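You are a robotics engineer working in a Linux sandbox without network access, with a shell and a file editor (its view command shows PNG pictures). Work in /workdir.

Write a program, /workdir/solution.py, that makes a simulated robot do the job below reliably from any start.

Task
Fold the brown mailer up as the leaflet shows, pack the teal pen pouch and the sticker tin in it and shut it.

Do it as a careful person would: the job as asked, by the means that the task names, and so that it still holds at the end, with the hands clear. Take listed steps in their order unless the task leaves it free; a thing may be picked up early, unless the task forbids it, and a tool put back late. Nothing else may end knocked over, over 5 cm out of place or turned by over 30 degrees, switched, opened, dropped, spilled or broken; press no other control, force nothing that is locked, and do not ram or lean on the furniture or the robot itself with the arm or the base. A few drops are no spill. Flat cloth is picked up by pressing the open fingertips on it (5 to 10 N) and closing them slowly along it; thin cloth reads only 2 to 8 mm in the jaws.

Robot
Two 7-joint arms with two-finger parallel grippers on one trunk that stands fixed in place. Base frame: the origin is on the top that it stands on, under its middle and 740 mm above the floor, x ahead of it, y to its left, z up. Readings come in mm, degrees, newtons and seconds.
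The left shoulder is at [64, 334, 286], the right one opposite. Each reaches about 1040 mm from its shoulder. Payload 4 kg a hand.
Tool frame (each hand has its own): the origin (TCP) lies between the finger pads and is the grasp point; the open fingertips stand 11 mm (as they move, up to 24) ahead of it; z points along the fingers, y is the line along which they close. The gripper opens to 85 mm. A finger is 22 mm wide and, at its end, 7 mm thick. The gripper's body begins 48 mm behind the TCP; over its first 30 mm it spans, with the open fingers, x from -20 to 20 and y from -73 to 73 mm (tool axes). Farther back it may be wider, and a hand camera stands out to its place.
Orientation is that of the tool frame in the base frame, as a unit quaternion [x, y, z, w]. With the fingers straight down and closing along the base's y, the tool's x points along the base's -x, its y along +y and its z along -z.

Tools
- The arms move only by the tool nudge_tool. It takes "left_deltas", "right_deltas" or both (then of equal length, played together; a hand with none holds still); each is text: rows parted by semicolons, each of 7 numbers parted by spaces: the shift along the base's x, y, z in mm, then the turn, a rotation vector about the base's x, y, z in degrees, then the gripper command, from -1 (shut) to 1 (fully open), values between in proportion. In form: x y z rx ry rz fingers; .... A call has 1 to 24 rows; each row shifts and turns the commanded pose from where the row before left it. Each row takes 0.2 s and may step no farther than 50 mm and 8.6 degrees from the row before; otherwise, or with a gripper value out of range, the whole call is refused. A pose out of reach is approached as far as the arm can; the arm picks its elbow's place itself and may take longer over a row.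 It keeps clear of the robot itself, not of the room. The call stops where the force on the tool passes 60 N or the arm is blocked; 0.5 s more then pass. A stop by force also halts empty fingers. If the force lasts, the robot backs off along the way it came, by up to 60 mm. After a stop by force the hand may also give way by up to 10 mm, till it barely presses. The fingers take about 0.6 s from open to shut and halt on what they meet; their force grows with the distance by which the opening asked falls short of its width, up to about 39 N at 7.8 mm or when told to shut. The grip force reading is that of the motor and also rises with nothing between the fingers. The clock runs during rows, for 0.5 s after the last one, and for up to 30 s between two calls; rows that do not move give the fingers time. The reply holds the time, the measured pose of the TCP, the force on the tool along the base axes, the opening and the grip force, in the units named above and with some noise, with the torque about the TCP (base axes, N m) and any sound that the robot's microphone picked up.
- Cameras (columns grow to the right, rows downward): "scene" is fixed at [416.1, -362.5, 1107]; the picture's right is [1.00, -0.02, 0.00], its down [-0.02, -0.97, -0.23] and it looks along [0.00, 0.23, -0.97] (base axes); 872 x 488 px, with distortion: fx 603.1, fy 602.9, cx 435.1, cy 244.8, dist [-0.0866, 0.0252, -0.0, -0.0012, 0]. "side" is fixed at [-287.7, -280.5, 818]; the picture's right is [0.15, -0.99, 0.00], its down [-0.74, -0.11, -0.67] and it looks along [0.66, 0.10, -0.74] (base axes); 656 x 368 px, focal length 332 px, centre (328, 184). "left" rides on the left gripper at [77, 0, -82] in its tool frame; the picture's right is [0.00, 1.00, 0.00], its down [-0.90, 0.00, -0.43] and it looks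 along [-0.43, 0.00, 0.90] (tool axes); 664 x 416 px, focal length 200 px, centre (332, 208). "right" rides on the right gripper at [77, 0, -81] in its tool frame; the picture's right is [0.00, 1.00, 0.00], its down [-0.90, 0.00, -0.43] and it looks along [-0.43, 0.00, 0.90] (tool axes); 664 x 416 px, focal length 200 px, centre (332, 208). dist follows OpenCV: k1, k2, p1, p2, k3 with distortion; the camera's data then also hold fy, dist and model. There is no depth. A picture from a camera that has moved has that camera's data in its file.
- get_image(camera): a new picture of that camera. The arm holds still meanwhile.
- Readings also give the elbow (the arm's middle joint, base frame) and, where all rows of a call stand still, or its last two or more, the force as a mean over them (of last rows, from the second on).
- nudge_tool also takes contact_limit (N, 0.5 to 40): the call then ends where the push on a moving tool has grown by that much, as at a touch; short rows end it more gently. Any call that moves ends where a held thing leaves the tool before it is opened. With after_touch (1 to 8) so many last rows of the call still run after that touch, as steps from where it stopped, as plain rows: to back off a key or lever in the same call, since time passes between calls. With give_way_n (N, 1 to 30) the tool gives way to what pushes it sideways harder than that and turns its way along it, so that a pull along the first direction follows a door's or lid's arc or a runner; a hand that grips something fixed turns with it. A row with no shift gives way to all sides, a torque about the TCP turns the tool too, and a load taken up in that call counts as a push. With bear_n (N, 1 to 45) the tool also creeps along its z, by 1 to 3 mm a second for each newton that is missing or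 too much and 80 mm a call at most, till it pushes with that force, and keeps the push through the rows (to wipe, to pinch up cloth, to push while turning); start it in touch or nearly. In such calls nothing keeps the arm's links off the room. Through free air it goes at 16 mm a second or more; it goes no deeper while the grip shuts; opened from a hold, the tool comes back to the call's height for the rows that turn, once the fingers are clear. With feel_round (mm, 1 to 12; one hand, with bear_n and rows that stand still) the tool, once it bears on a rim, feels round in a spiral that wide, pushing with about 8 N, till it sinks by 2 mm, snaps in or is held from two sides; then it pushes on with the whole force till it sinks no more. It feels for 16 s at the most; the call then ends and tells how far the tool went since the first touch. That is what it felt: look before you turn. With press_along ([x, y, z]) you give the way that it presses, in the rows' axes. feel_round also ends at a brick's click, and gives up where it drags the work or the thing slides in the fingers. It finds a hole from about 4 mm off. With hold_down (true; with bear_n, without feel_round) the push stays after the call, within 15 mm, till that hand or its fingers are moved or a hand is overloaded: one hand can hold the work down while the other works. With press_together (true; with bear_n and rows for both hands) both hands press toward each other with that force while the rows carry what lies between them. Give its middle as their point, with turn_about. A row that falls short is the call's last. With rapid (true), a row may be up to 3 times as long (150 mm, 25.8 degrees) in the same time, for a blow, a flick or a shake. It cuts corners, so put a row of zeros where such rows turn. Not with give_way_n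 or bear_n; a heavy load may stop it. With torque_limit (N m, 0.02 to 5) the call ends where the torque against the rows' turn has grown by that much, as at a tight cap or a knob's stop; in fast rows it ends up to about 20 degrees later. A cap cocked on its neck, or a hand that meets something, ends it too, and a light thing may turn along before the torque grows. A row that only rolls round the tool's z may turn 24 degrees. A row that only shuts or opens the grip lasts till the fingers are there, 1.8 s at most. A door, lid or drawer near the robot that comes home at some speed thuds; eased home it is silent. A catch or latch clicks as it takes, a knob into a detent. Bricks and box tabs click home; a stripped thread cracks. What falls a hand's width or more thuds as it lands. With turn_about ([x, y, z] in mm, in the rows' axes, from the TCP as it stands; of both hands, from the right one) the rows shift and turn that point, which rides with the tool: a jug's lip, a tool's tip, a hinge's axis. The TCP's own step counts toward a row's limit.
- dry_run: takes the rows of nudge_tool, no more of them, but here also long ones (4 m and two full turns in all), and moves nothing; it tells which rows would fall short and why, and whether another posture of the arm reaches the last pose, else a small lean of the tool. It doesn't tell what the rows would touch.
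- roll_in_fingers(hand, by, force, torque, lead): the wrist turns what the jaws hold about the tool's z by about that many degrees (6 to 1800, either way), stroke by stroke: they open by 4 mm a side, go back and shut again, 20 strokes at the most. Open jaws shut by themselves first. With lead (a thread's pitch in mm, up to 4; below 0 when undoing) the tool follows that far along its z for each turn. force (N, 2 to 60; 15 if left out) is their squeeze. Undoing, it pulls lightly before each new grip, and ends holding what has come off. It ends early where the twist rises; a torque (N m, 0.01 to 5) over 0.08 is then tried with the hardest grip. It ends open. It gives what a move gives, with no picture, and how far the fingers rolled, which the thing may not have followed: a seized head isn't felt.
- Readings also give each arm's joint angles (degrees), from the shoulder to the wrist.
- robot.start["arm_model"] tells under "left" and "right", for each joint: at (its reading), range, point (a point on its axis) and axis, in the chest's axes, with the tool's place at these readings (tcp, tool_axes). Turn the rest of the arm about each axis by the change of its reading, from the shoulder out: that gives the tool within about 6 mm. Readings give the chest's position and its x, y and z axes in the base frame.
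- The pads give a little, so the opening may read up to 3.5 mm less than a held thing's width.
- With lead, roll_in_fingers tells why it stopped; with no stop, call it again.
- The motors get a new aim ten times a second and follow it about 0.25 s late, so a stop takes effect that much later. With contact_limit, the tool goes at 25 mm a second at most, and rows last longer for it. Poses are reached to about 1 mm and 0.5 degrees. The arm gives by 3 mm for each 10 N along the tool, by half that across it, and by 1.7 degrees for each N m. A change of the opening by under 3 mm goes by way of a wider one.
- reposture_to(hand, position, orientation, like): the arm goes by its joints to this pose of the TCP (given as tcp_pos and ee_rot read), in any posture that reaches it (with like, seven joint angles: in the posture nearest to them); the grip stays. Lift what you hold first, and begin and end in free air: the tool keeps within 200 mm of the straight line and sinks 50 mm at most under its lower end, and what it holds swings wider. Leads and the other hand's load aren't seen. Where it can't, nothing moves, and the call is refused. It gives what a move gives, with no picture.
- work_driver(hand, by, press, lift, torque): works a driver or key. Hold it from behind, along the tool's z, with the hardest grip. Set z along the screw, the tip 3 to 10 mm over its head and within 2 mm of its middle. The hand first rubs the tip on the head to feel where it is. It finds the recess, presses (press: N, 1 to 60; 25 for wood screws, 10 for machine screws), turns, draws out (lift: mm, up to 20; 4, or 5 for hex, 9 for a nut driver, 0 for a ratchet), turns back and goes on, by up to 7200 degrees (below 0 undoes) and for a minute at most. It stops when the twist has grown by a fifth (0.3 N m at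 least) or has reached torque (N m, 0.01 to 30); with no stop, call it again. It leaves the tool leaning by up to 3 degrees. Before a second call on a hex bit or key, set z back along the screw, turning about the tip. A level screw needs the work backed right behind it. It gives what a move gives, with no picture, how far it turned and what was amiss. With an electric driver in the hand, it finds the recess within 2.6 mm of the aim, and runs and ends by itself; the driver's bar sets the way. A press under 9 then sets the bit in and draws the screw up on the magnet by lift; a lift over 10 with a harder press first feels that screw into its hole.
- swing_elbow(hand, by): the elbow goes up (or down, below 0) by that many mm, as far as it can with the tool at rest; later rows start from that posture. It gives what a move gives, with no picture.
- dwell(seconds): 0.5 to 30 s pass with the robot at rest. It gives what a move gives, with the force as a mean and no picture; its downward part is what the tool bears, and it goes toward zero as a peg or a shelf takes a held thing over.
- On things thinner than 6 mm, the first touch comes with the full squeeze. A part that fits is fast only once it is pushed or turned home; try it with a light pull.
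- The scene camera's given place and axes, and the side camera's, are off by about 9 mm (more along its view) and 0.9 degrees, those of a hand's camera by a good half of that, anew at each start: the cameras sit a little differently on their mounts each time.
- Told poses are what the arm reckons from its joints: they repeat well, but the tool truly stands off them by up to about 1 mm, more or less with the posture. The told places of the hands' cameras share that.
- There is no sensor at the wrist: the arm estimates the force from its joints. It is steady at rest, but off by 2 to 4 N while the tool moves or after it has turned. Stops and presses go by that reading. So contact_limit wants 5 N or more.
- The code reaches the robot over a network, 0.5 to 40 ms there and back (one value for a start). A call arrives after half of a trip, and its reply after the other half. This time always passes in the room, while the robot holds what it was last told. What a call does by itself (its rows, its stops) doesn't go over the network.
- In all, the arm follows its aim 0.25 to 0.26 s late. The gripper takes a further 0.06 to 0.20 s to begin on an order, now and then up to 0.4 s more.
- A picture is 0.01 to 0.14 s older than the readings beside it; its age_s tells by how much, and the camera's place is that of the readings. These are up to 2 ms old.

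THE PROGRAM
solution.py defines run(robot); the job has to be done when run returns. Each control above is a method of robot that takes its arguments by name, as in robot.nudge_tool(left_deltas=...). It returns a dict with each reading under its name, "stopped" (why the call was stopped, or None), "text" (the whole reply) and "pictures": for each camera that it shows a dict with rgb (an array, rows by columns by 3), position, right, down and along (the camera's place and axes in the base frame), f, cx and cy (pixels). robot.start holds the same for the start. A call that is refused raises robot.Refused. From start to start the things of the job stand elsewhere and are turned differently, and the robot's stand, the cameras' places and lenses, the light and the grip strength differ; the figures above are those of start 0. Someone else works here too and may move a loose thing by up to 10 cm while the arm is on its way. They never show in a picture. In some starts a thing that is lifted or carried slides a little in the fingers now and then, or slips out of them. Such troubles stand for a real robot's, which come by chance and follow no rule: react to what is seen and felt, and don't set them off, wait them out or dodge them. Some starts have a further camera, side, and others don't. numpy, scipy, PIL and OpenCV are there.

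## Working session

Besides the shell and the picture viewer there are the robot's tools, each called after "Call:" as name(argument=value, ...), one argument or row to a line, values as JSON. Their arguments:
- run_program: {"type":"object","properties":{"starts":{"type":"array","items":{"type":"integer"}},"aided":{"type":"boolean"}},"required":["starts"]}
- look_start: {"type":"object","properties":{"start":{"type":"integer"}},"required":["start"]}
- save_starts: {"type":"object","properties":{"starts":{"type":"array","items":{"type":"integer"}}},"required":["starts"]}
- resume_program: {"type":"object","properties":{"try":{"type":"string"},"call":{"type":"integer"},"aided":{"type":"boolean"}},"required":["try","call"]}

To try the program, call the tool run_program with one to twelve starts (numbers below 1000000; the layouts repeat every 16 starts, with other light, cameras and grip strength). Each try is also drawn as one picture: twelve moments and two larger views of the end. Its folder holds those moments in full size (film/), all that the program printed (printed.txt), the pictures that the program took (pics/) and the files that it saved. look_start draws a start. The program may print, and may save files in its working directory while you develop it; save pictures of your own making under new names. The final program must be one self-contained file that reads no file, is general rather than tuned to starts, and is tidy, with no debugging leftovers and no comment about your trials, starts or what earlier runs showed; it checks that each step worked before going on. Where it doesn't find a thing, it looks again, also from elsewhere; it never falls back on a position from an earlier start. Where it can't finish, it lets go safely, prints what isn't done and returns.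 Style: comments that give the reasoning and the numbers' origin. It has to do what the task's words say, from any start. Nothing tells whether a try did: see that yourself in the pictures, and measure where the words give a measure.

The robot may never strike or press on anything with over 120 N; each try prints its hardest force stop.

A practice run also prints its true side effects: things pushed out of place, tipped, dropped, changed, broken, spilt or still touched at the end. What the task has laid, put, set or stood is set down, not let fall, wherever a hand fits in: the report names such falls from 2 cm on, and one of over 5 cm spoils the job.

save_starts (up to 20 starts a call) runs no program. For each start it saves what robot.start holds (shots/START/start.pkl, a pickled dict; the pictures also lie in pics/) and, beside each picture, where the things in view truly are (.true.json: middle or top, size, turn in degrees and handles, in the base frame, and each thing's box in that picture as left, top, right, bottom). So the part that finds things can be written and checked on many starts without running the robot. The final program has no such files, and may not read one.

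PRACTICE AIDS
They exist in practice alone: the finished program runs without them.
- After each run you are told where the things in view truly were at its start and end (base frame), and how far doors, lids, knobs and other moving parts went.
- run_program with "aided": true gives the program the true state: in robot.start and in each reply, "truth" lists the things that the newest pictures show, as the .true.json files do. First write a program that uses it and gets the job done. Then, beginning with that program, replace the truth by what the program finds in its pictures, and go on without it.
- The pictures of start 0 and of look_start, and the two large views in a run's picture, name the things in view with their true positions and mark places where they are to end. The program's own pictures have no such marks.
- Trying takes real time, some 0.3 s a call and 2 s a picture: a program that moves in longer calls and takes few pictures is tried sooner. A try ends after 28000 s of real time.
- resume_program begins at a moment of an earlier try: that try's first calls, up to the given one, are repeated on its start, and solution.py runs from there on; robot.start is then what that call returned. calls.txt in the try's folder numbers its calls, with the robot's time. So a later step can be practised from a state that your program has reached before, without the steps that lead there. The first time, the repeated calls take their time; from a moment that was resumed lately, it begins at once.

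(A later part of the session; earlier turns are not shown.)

```bash
cd /workdir && grep -v "reposture\|travel>" runs/062_start507/log.txt | sed 's/ l\[[^]]*] F\[[^]]*] w[0-9]*//; s/ r\[[^]]*] F\[[^]]*] w[0-9]*//; s/transfer>//' | cut -c1-135
```

```text
LOOK 1 [ 323 -137  100] moved 12 err [10.6  4.1 -0.4] front=90(89) fe+=90(90) be+=90(90) o+=90(90) t+=92(90) i+=87(90) fe-=90(90) t-=92
FIND pen pouch 0.33 [ 212. -549.  133.] sticker tin 0.60 [143. 161.   0.]
SIGHT 4 pen pouch False expected [ 212. -549.  133.] seen [ 212. -549.  133.] true ([198.0, -541.0, 26.0], 130.0, 90)
SIGHT 4 pen pouch None expected [ 198. -541.  130.] seen [ 212. -549.  133.] true ([198.0, -541.0, 26.0], 130.0, 90)
===== pack the pen pouch
PLAN +1[ 322 -137   99] +1 -1 -1 -1
LOOK 5 [ 320 -138  100] moved 4 err [ 7.7  2.8 -0. ] be-=90(90) o-=90(90) i-=87(90)
TRANSFER pouch 0.1 -1 y-4 lean12 [ 212 -549  313] [ 317 -138  189]
SIGHT 6 pen pouch True expected [ 212. -549.  133.] seen [ 209. -536.  130.] true ([198.0, -541.0, 26.0], 130.0, 90)
28 512s pick r*[-373 179 35] F[1 -1 1] w77
29 514s pick r*[-373 179 10] F[-0 -0 2] w76
30 515s pick r*[-372 178 3] F[0 1 7] w22
31 517s pick>topple r*[-374 180 15] F[1 -0 2] w85
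32 525s pick>topple r*[-333 203 38] F[1 -0 1] w85 | right hand out of reach, approached as f: row 13 (row 13: joint 4 at its end (1 is 
46 536s pick>topple l*[236 -147 260] F[-1 -3 4] w40 r*[-333 204 38] F[1 1 1] w85 | right hand out of reach, approached as f: row 2 (row
60 547s pick>topple l*[236 -147 260] F[-1 -3 4] w40 r*[-333 204 38] F[0 -1 1] w85
TROUBLE pen pouch: it stood on its edge
61 548s let_go r*[-333 204 38] F[0 -1 1] w85
75 558s let_go r*[-341 216 107] F[1 -1 1] w85
SIGHT 7 pen pouch True expected [ 185.2 -507.7  310. ] seen [ 183.2 -515.7  130. ] true ([178.0, -517.0, 11.0], 130.0, 180)
LOOK 8 [ 316 -141  100] moved 5 err [ 4.4  0.5 -0.4] 
TRANSFER pouch 0.3 -1 y-10 lean30 [ 183 -515  310] [ 220 -610   60]
SIGHT 9 pen pouch True expected [ 183.2 -515.7  130. ] seen [ 189.2 -509.7  130. ] true ([178.0, -517.0, 11.0], 130.0, 180)
95 577s pick r*[-344 190 38] F[1 -0 2] w76
96 579s pick r*[-344 190 14] F[0 -0 2] w76
97 580s pick r*[-343 187 8] F[1 -1 2] w52
98 581s pick r*[-343 187 23] F[-0 -0 1] w52
101 588s put r*[-447 175 8] F[2 0 4] w52
102 589s put r*[-447 174 9] F[1 0 2] w57
103 591s put r*[-447 174 105] F[1 1 3] w57
SIGHT 10 pen pouch True expected [ 220. -610.   60.] seen [ 220. -608.   59.] true ([231.0, -617.0, 11.0], -121.0, 180)
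LOOK 11 [ 316 -141  100] moved 1 err [ 3.8  0.3 -0.4] 
TRANSFER pouch 0.0 -1 y0 lean0 [ 220 -608   59] [ 313 -141  189]
SIGHT 12 pen pouch True expected [ 220. -608.   59.] seen [ 223. -609.   59.] true ([231.0, -617.0, 11.0], -121.0, 180)
110 596s pick r*[-446 169 35] F[1 0 2] w76
111 598s pick r*[-446 169 11] F[1 1 3] w76
112 600s pick r*[-446 169 5] F[1 1 2] w52
113 600s pick r*[-446 170 19] F[1 1 2] w52
LOOK 13 [ 315 -141  100] moved 1 err [ 3.3  0.5 -0.2] back=85(85)
127 620s put r*[-1 3 19] F[1 0 4] w52
128 621s put r*[-0 2 20] F[1 -1 1] w57
129 623s put r*[-0 -23 102] F[2 1 1] w57
SIGHT 14 pen pouch True expected [ 313.9 -141.5  189.6] seen [ 310.9 -139.5   10. ] true ([310.0, -131.0, 14.0], 9.0, 180)
LOOK 15 [ 313 -141  100] moved 3 err [ 2.6  0.7 -0.4] 
LOOK 16 [ 312 -141  100] moved 1 err [ 2.2  1.1 -0.2] 
===== pack the sticker tin
PLAN +1[ 312 -140   99] -1 -1 -1
LOOK 17 [ 312 -141  100] moved 1 err [ 1.8  1.1 -0.3] 
TRANSFER r tin 0.1 1 y-9 lean25 [143 161   0] [ 309 -141   99]
SIGHT 18 sticker tin True expected [143. 161.   0.] seen [146. 171.   0.] true ([145.0, 171.0, 9.0], 133.0, 0)
144 642s pick l*[333 111 37] F[0 -2 4] w74
145 644s pick l*[333 111 12] F[-0 -3 4] w74
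146 645s pick l*[336 110 7] F[-1 -3 4] w50
147 646s pick l*[336 110 22] F[-1 -2 2] w50
LOOK 19 [ 313 -141  100] moved 1 err [ 2.4  1.1 -0.4] 
152 655s put l*[-0 3 32] F[-1 -3 4] w50
153 656s put l*[-0 3 34] F[-1 -3 4] w56
154 658s put l*[0 -23 104] F[-1 -1 4] w56
LOOK 21 [ 312 -141  100] moved 1 err [ 1.9  1.2 -0.3] 
LOOK 22 [ 312 -141  100] moved 0 err [ 1.7  1.3 -0.2] 
```

```bash
cd /workdir; ls; wc -l src/*.py
```

```text
__pycache__
cal.py
data.py
dev.py
e.py
ed.py
el.py
fake.py
fb.py
film.py
fk
h_aided.py
h_resume.py
h_survey.py
kin.py
lg
lib.py
lo
mk
ov.py
pics
pics.py
pr
q.py
rooms.pkl
rooms2.pkl
rp.py
runs
shots
smoke.py
sol.py
solution.py
src
start0
steps.py
stock.py
t1.py
t2.py
t3.py
tr.py
v
viz.py
x.py
x2.py
y.py
y2.py
   133 src/10_base.py
   105 src/20_blank.py
   243 src/30_arms.py
   255 src/40_vision.py
   203 src/45_track.py
   239 src/50_plan.py
   324 src/60_stages.py
   583 src/70_job.py
  2085 total
```

```bash
cd /workdir; cat src/10_base.py src/20_blank.py src/30_arms.py
```

```text
"""Fold a roll-end mailer from its flat blank, pack a pouch and a tin, and shut it.

Card springs back, so every crease is overfolded until it stays near its final angle.
The work is cut into stages. Each is a list of hand moves written in the box's own frame;
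a planner picks a place on the table where the stage suits the arms and the room, the box
is moved there, and the hand cameras measure the box's place and creases before and after.

Units are mm, degrees, newtons and seconds. Box frame: the origin is under the middle of
the floor panel, u runs along the box, v towards the lid, z up. The box is worked with its
lid towards the robot, so side +1 (+u) belongs to the left arm and side -1 to the right.
"""
import re
from collections import namedtuple
from contextlib import suppress
from functools import partial
from itertools import accumulate

import cv2
import numpy as np
from scipy import ndimage
from scipy.spatial.transform import Rotation

# ---------------------------------------------------------------------------- geometry

X, Y, Z = np.eye(3)
SIDES = (1, -1)
ARM = {1: "left", -1: "right"}


class Trouble(Exception):
    """A step did not work; the caller may try it again or give up."""


def vec(*values):
    return np.array(values, float)


def sin(degrees):
    return np.sin(np.radians(degrees))


def cos(degrees):
    return np.cos(np.radians(degrees))


def atan2(y, x):
    return np.degrees(np.arctan2(y, x))


def wrap(degrees):
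    return (degrees + 180) % 360 - 180


def norm(v):
    return np.sqrt(np.einsum("...i,...i", v, v))


def unit(v):
    return v / np.maximum(norm(v), 1e-9)[..., None]


def rot(axis, degrees):
    return Rotation.from_rotvec(unit(axis) * degrees, degrees=True).as_matrix()


def span(first, last, step):
    """Evenly spaced values after `first` up to `last`, at most `step` apart."""
    return np.linspace(first, last, max(1, int(np.ceil(abs(last - first) / step))) + 1)[1:]


def squeeze(margin, wanted):
    """The cost of a small margin: nothing at `wanted` or more, 1 when none is left."""
    return np.maximum(1 - margin / wanted, 0) ** 3


def grid(*axes):
    """Every combination of the axes' values, one per row."""
    return np.stack(np.meshgrid(*axes, indexing="ij"), -1).reshape(-1, len(axes)).astype(float)


def placed(points, place):
    """Points (n, 3) of a thing that stands at place = (x, y, yaw), or at each of many places."""
    x, y, yaw = np.moveaxis(np.asarray(place, float), -1, 0)[..., None]
    u, v, z = np.asarray(points, float).T
    c, s = cos(yaw), sin(yaw)
    return np.stack(np.broadcast_arrays(x + c * u - s * v, y + s * u + c * v, z), -1)


def local(points, place):
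    """The inverse of `placed`, for one place."""
    return (points - vec(place[0], place[1], 0)) @ rot(Z, place[2])


def tool_axes(z, x):
    """Tool orientation with the fingers along z and the camera on the side of x."""
    z = unit(z)
    x = unit(x - z * (x @ z))
    return np.c_[x, np.cross(z, x), z]


def tip_length(opening):
    """Fingertips ahead of the TCP: they swing on 57 mm links, from 24 shut to 11 open."""
    return np.sqrt(57.15 ** 2 - (opening / 2 - 5.5) ** 2) - 32.9


class Pose(namedtuple("Pose", "p R w")):
    """A hand's TCP, orientation and opening."""

    def jaws(self, opening):
        return self._replace(w=opening)

    def raised(self, height):
        return self._replace(p=self.p + height * Z)

    def drawn(self, distance):
        """Drawn back along the fingers."""
        return self._replace(p=self.p - distance * self.R[:, 2])

    def at(self, place):
        """From the frame of a thing at `place` to the base frame."""
        return Pose(placed([self.p], place)[0], rot(Z, place[2]) @ self.R, self.w)

    def seen_from(self, place):
        return Pose(local(self.p, place), rot(Z, -place[2]) @ self.R, self.w)


def tip(u, v, z, cam=-90, lean=0, tilt=0, w=0, point=(0, 0)):
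    """The pose that puts the middle of the fingertips, or `point` beside it (tool x, y), at
    u, v, z. The camera is on the side `cam`; the wrist leans towards -v and tilts towards +u."""
    R = rot(X, lean) @ rot(Y, tilt) @ tool_axes(-Z, vec(cos(cam), sin(cam), 0))
    return Pose(vec(u, v, z) - R @ vec(*point, tip_length(w)), R, w)


# ---------------------------------------------------------------------------- the mailer

# The die cut, measured on the flat blank. Creases lie in the middle of the 3 mm card.
HALF_CARD = 1.5
WALL_V, EAR_U, SIDE_U, WING_U = 56.6, 95, 98.3, 87  # creases, from the middle of the floor
WALL, LID = 62.9, 108.8  # height of a wall, depth of the lid
RIM_V = WALL_V + WALL
EAR_END, SIDE_END = 146, 230

Panel = namedtuple("Panel", "parent outward crease outline")


def die_cut():
    """The panels by name, parents first. Outlines run along the cut edges and the creases."""
    def both_halves(half):
        return [(-u, v) for u, v in half[::-1]] + half

    notch = [(10 * sin(a), -RIM_V + 10 * cos(a)) for a in (15, 50, 90)]
    ear = [(EAR_U, 59.5), (EAR_END, 59.5), (EAR_END, 102), (120, 115.5), (EAR_U, 117.5)]
    wing = [(WING_U, 122), (104, 127), (120, 138), (133, 154), (141, 172), (141, 207),
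            (WING_U, 225)]
    inner = [(168.1, 54), (SIDE_END, 51), (SIDE_END, 38), (232, 37), (232, 22), (SIDE_END, 21)]
    tuck_v = RIM_V + LID
    panels = {
        # The floor's angle is to the table: the lid's weight can tip it up about its back edge.
        "floor": Panel(None, -Y, -WALL_V, both_halves([(SIDE_U, -WALL_V), (SIDE_U, WALL_V)])),
        "front": Panel("floor", -Y, WALL_V,
                       both_halves(notch + [(EAR_U, -RIM_V), (EAR_U, -WALL_V)])),
        "back": Panel("floor", Y, WALL_V, both_halves([(EAR_U, WALL_V), (EAR_U, RIM_V)])),
        "lid": Panel("back", Y, RIM_V, both_halves([(WING_U, RIM_V), (WING_U, tuck_v)])),
        "tuck": Panel("lid", Y, tuck_v,
                      both_halves([(83, tuck_v), (83, 266), (80, 276), (73, 283), (63, 286)])),
    }
    for s in SIDES:
        for name, parent, crease, outline in (
                ("front ear", "front", EAR_U, [(u, -v) for u, v in ear]),
                ("back ear", "back", EAR_U, ear),
                ("wing", "lid", WING_U, wing),
                ("outer", "floor", SIDE_U, [(SIDE_U, -58), (161.3, -58), (161.3, 58), (SIDE_U, 58)]),
                ("top", ("outer", s), 161.3, [(161.3, -58), (168.1, -58), (168.1, 58), (161.3, 58)]),
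                ("inner", ("top", s), 168.1, inner + [(u, -v) for u, v in inner[::-1]])):
            panels[name, s] = Panel(parent, s * X, crease, [(s * u, v) for u, v in outline])
    return panels


PANELS = die_cut()
NAMES = list(PANELS)
FLAT = dict.fromkeys(NAMES, 0.0)


def side_creases(side):
    """The creases that a side fixes once it is rolled over the ears and locked in the floor."""
    return [(name, side) for name in ("outer", "top", "inner", "front ear", "back ear")]


def label_map():
    """Each square mm of the flat blank, at [v + 300, u + 300], holds its panel's number."""
    labels = np.full((600, 600), -1, np.int32)
    for number, panel in enumerate(PANELS.values()):
        cv2.fillPoly(labels, [np.int32(np.round(panel.outline)) + 300], number)
    return labels


LABELS = label_map()


def panel_at(points):
    column, row = np.moveaxis(np.clip(points[..., :2] + 300.5, 0, 599).astype(int), -1, 0)
    return LABELS[row, column]


def edge_samples(pitch=7):
    """Points along all panel outlines: panel number, place and outward direction."""
    samples = []
    for number, panel in enumerate(PANELS.values()):
        corners = np.c_[panel.outline, np.full(len(panel.outline), HALF_CARD)]
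        sense = np.sign(cv2.contourArea(np.float32(panel.outline), True))
        for a, b in zip(corners, np.roll(corners, -1, 0)):
            count = int(round(norm(b - a) / pitch))
            samples += [(number, a + (b - a) * (k + 0.5) / count, sense * unit(np.cross(b - a, Z)))
                        for k in range(count)]
    return map(np.array, zip(*samples))


EDGE_PANEL, EDGE_POINT, EDGE_OUT = edge_samples()
EDGE_NEXT = panel_at(EDGE_POINT + 3 * EDGE_OUT)  # the panel across a crease or slit, else -1


def panel_frames(folds):
    """Rotations and shifts that take the panels from the flat blank to the folded box."""
    frames = {None: (np.eye(3), np.zeros(3))}
    for name, panel in PANELS.items():
        R, t = frames[panel.parent]
        turn = rot(np.cross(panel.outward, Z), folds[name])
        pivot = panel.crease * panel.outward + HALF_CARD * Z
        frames[name] = R @ turn, t + R @ (pivot - turn @ pivot)
    return [np.array([frames[name][k] for name in NAMES]) for k in (0, 1)]


def box_edges(folds):
    """The edge samples of the folded box, in the box frame."""
    R, t = panel_frames(folds)
    return np.einsum("nij,nj->ni", R[EDGE_PANEL], EDGE_POINT) + t[EDGE_PANEL]


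# ---------------------------------------------------------------------------- the arms

# Lengths between shoulder, elbow, wrist and TCP, from the robot's arm model.
UPPER_ARM, FOREARM, HAND = 421, 314, 310
SHOULDER = {side: vec(60, side * 330, 286) for side in SIDES}
PAD = 11  # half the width of a finger


def hand_balls(opening):
    """Balls (x, y, z, radius; tool frame) that cover a hand. The last one is the wrist."""
    end = tip_length(opening)
    finger = [(opening / 2 + 4, end - 10, 12), (opening / 2 + 6, end - 30, 14),
              (0.4 * opening + 18, end - 55, 20), (opening / 8 + 40, -60, 23)]
    camera_and_mounts = [(80, 0, -100, 29), (-40, 0, -104, 24), (50, 0, -170, 42)]
    body = [(0, 0, -82, 39), (0, 0, -130, 42), (0, 0, -190, 46), (0, 0, -250, 46),
            (0, 0, -HAND, 52)]
    fingers = [(0, side * y, z, radius) for side in SIDES for y, z, radius in finger]
    return np.array(fingers + camera_and_mounts + body, float)


def hand_shape(pose):
    """Centres and radii of the balls of a hand at `pose`."""
    balls = hand_balls(pose.w)
    return pose.p + balls[:, :3] @ pose.R.T, balls[:, 3]


def upright_elbow(side, wrist):
    """The elbow when it is in the vertical plane through shoulder and wrist."""
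    reach = np.clip(norm(wrist - SHOULDER[side]), 150, UPPER_ARM + FOREARM - 1)[..., None]
    along = unit(wrist - SHOULDER[side])
    up = unit(Z - along * along[..., 2:])
    ahead = (UPPER_ARM ** 2 - FOREARM ** 2 + reach ** 2) / (2 * reach)
    return SHOULDER[side] + ahead * along + np.sqrt(UPPER_ARM ** 2 - ahead ** 2) * up


class Links:
    """One arm's model. For each step of the tool the robot turns the joints as little as it
    can. That lets the elbow drift sideways by 150 mm and more, in a way that can be foretold."""

    def __init__(self, start, side):
        model = start["arm_model"][ARM[side]]
        self.zero, self.range, self.axes = (np.array(model[key]) for key in ("at", "range", "axis"))
        self.points = np.vstack([model["point"], model["tcp"]]) + start["chest position"]
        self.tool = np.transpose(model["tool_axes"])

    def posed(self, angles):
        """The joints' points and the TCP, the joints' axes, and the tool's orientation."""
        points, axes, R = self.points.copy(), self.axes.copy(), self.tool
        for k, angle in enumerate(angles - self.zero):
            turn = rot(axes[k], angle)
            points[k:] = points[k] + (points[k:] - points[k]) @ turn.T
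            axes[k:], R = axes[k:] @ turn.T, turn @ R
        return points, axes, R

    def elbow(self, angles):
        return self.posed(angles)[0][3]

    def follow(self, angles, pose):
        """The joint angles near `angles` that put the tool at `pose`."""
        for _ in range(2):
            points, axes, R = self.posed(angles)
            slopes = np.c_[np.cross(axes, points[-1] - points[:-1]), HAND * axes].T
            miss = np.r_[pose.p - points[-1], HAND * Rotation.from_matrix(pose.R @ R.T).as_rotvec()]
            angles = angles + np.degrees(np.linalg.lstsq(slopes, miss, rcond=0.02)[0])
        return angles

    def swings(self, angles, pose, sense):
        """Postures for the same pose, with the upper arm rolled ever farther in one sense. They
        are so close together that the tool strays by only about 1 mm between them."""
        low = np.minimum(self.range[:, 0] + 5, angles - 2)
        high = np.maximum(self.range[:, 1] - 5, angles + 2)
        postures = []
        while len(postures) < 40 and ((low < angles) & (angles < high)).all():
            postures.append(angles)
            angles = self.follow(angles + 7 * sense * np.eye(7)[2], pose)
        return postures[::3]


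class Arms:
    """Turns paths of poses into rows for nudge_tool and keeps track of the commanded poses."""

    def __init__(self, robot):
        self.robot = robot
        self.reply = robot.start
        self.aim = {side: self.pose(side) for side in SIDES}
        self.links = {side: Links(robot.start, side) for side in SIDES}
        self.wall_gap = lambda points: np.full(len(points), np.inf)  # until the room has been seen
        self.clicks = 0

    def read(self, side, name):
        return np.array(self.reply[f"{ARM[side]}_{name}"], float)

    def pose(self, side):
        R = Rotation.from_quat(self.read(side, "ee_rot")).as_matrix()
        return Pose(self.read(side, "tcp_pos"), R, float(np.clip(self.read(side, "width"), 0, 85)))

    def holds(self, side):
        """Whether the fingers are shut on something thicker than card."""
        return self.aim[side].w == 0 and self.read(side, "width") > 25

    def balls(self, side):
        """Balls (x, y, z, radius) that cover an arm as it stands, with what it holds."""
        pose, elbow = self.pose(side), self.read(side, "elbow")
        centres, radii = hand_shape(pose)
        balls = [np.c_[centres, radii], ball_chain(centres[-1], elbow, 50),
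                 ball_chain(elbow, SHOULDER[side], 58), np.r_[SHOULDER[side], 72]]
        if self.holds(side):
            balls.append(ball_chain(*(pose.p + pose.R @ vec(x, 0, 20) for x in (-45, 45)), 30))
        return np.vstack(balls)

    def note(self, reply):
        self.reply = reply
        self.clicks += str(reply.get("heard", "")).count("click")

    def sync(self, *sides):
        for side in sides:
            self.aim[side] = self.pose(side).jaws(self.aim[side].w)

    def wait(self, seconds):
        self.note(self.robot.dwell(seconds=seconds))

    def rows(self, paths, step, turn):
        """Cut equally long paths into rows, so that the hands pass their waypoints together."""
        rows, here = [], {side: self.aim[side] for side in paths}
        for poses in zip(*paths.values()):
            goal = dict(zip(paths, poses))
            shift = {s: goal[s].p - here[s].p for s in goal}
            twist = {s: Rotation.from_matrix(goal[s].R @ here[s].R.T).as_rotvec(degrees=True)
                     for s in goal}
            count = max(1, *(max(norm(shift[s]) / step, norm(twist[s]) / turn) for s in goal))
            rows += [{s: Pose(here[s].p + part * shift[s],
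                              rot(twist[s], part * norm(twist[s])) @ here[s].R, goal[s].w)
                      for s in goal} for part in span(0, 1, 1.001 / count)]
            here = goal
        return rows

    def send(self, rows, **options):
        """One call of nudge_tool. Returns why it ended early, if it did."""
        for side in rows[0]:
            lines = []
            for pose in (row[side] for row in rows):
                twist = Rotation.from_matrix(pose.R @ self.aim[side].R.T).as_rotvec(degrees=True)
                numbers = *(pose.p - self.aim[side].p), *twist, np.clip(pose.w / 42.5 - 1, -1, 1)
                lines.append(" ".join(f"{number:.4f}" for number in numbers))
                self.aim[side] = pose
            options[f"{ARM[side]}_deltas"] = "; ".join(lines)
        self.note(self.robot.nudge_tool(**options))
        why = self.reply["stopped"] or "".join(
            f"{key}: {value}" for key, value in self.reply.items() if "out of reach" in key)
        if why:
            self.sync(*SIDES)  # after a stop the robot aims both hands at where they are
        return why

    def move(self, paths, step=40, turn=8):
        """Follow {side: [Pose, ...]} at `step` mm and `turn` degrees a row at most."""
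        rows, stops = self.rows(paths, step, turn), 0
        while rows:
            others = {side: self.aim[side] for side in SIDES if side not in rows[0]}
            count = self.mind_elbows(rows[:24])
            why = self.send(rows[:count])
            if not why:
                rows = rows[count:]
                continue
            last = int((re.findall(r"row (\d+)", why) or [count])[0]) - 1
            miss = max(norm(self.aim[side].p - pose.p) for side, pose in rows[last].items())
            stops += 1
            # Two stops are harmless: a row that falls just short, and "the held thing left",
            # which card also sets off when it springs from a finger that only pushed it.
            if "out of reach" in why and miss < 15 and stops < 8:
                rows[last] = {side: self.aim[side] if f"{ARM[side]} hand" in why else pose
                              for side, pose in rows[last].items()}
            elif "held thing left" not in why or stops >= 8:
                raise Trouble(why)
            # The other hand gets its aim back, so that it keeps pressing.
            rest = [{**others, **row} for row in rows[last:]]
            rows = self.rows({side: [row[side] for row in rest] for side in SIDES}, 49, 8.5)

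    def set_down(self, side):
        """Lower what a hand holds until it meets something; on the table the TCP is 28 up."""
        pose = self.aim[side]
        self.send(self.rows({side: [pose.raised(26 - pose.p[2])]}, 30, 8), contact_limit=6)

    def foresee(self, side, path, angles=None):
        """At each pose of a path, the elbow's gap to the walls and the roll of the upper arm."""
        links, angles = self.links[side], self.read(side, "joint angles") if angles is None else angles
        postures = np.array(list(accumulate(path, links.follow, initial=angles))[1:])
        return self.wall_gap(np.array(list(map(links.elbow, postures)))), abs(postures[:, 2])

    def mind_elbows(self, rows):
        """Swing an elbow if these rows would take it within 105 of a wall (it touches at 80) or
        roll its upper arm towards 90 degrees, where small steps can fling the elbow about.
        Returns how many of the rows may go before that has to be done again."""
        for side in rows[0]:
            path = [row[side] for row in rows]
            gaps, rolls = self.foresee(side, path)
            if gaps.min() < 105 or rolls.max() > 70:
                self.place_elbow(side, path)
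                gaps, _ = self.foresee(side, path)
                rows = rows[:max(2, np.argmax(np.r_[gaps, 0] < 105))]
        return len(rows)

    def place_elbow(self, side, path=()):
        """With the tool at rest, swing the elbow as near to upright (no roll) as the walls allow,
        here and along the path to come."""
        def cost(angles):
            gaps, rolls = self.foresee(side, [pose, *path], angles)
            return (rolls.max() / 55) ** 2 + 15 * squeeze(gaps.min() - 80, 60)

        links, pose, now = self.links[side], self.aim[side], self.read(side, "joint angles")
        ways = [links.swings(now, pose, sense) for sense in SIDES]
        way = min((way[:end] for way in ways for end in range(1, len(way) + 1)), key=lambda w: cost(w[-1]))
        if cost(way[-1]) < cost(now) - 0.4:
            with suppress(self.robot.Refused):
                for angles in way[1:]:
                    self.reposture(side, pose, angles)

    def reposture(self, side, pose, angles):
        self.note(self.robot.reposture_to(
            hand=ARM[side], position=pose.p.tolist(), like=list(map(float, angles)),
            orientation=Rotation.from_matrix(pose.R).as_quat().tolist()))

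    def twisted(self, side):
        """An upper arm that passes upright may roll half a turn, which leaves joints near their ends."""
        return abs(self.read(side, "joint angles")[[2, 4]]).max() > 100

    def untwist(self, side, pose):
        """Go by the joints to a pose in free air, with the elbow up and the rolls in mid range."""
        heading = atan2(*(pose.p - SHOULDER[side])[1::-1])
        self.reposture(side, pose, (heading * self.links[side].axes[0, 2], 10, 0, 80, 0, 90, 0))
        self.sync(side)

    def unfold(self, poses):
        """From any start, rise above the leaflet and go to {side: pose} in a good posture."""
        def high(side):
            out = (self.aim[side].p - SHOULDER[side])[:2]
            x, y = SHOULDER[side][:2] + out * min(1, 520 / norm(out))
            return Pose(vec(x, y, 380), self.aim[side].R, poses[side].w)

        self.move({side: [high(side)] for side in SIDES})
        for side in sorted(SIDES, key=lambda s: s * self.aim[s].p[1]):  # the inner hand first
            self.untwist(side, poses[side])
```

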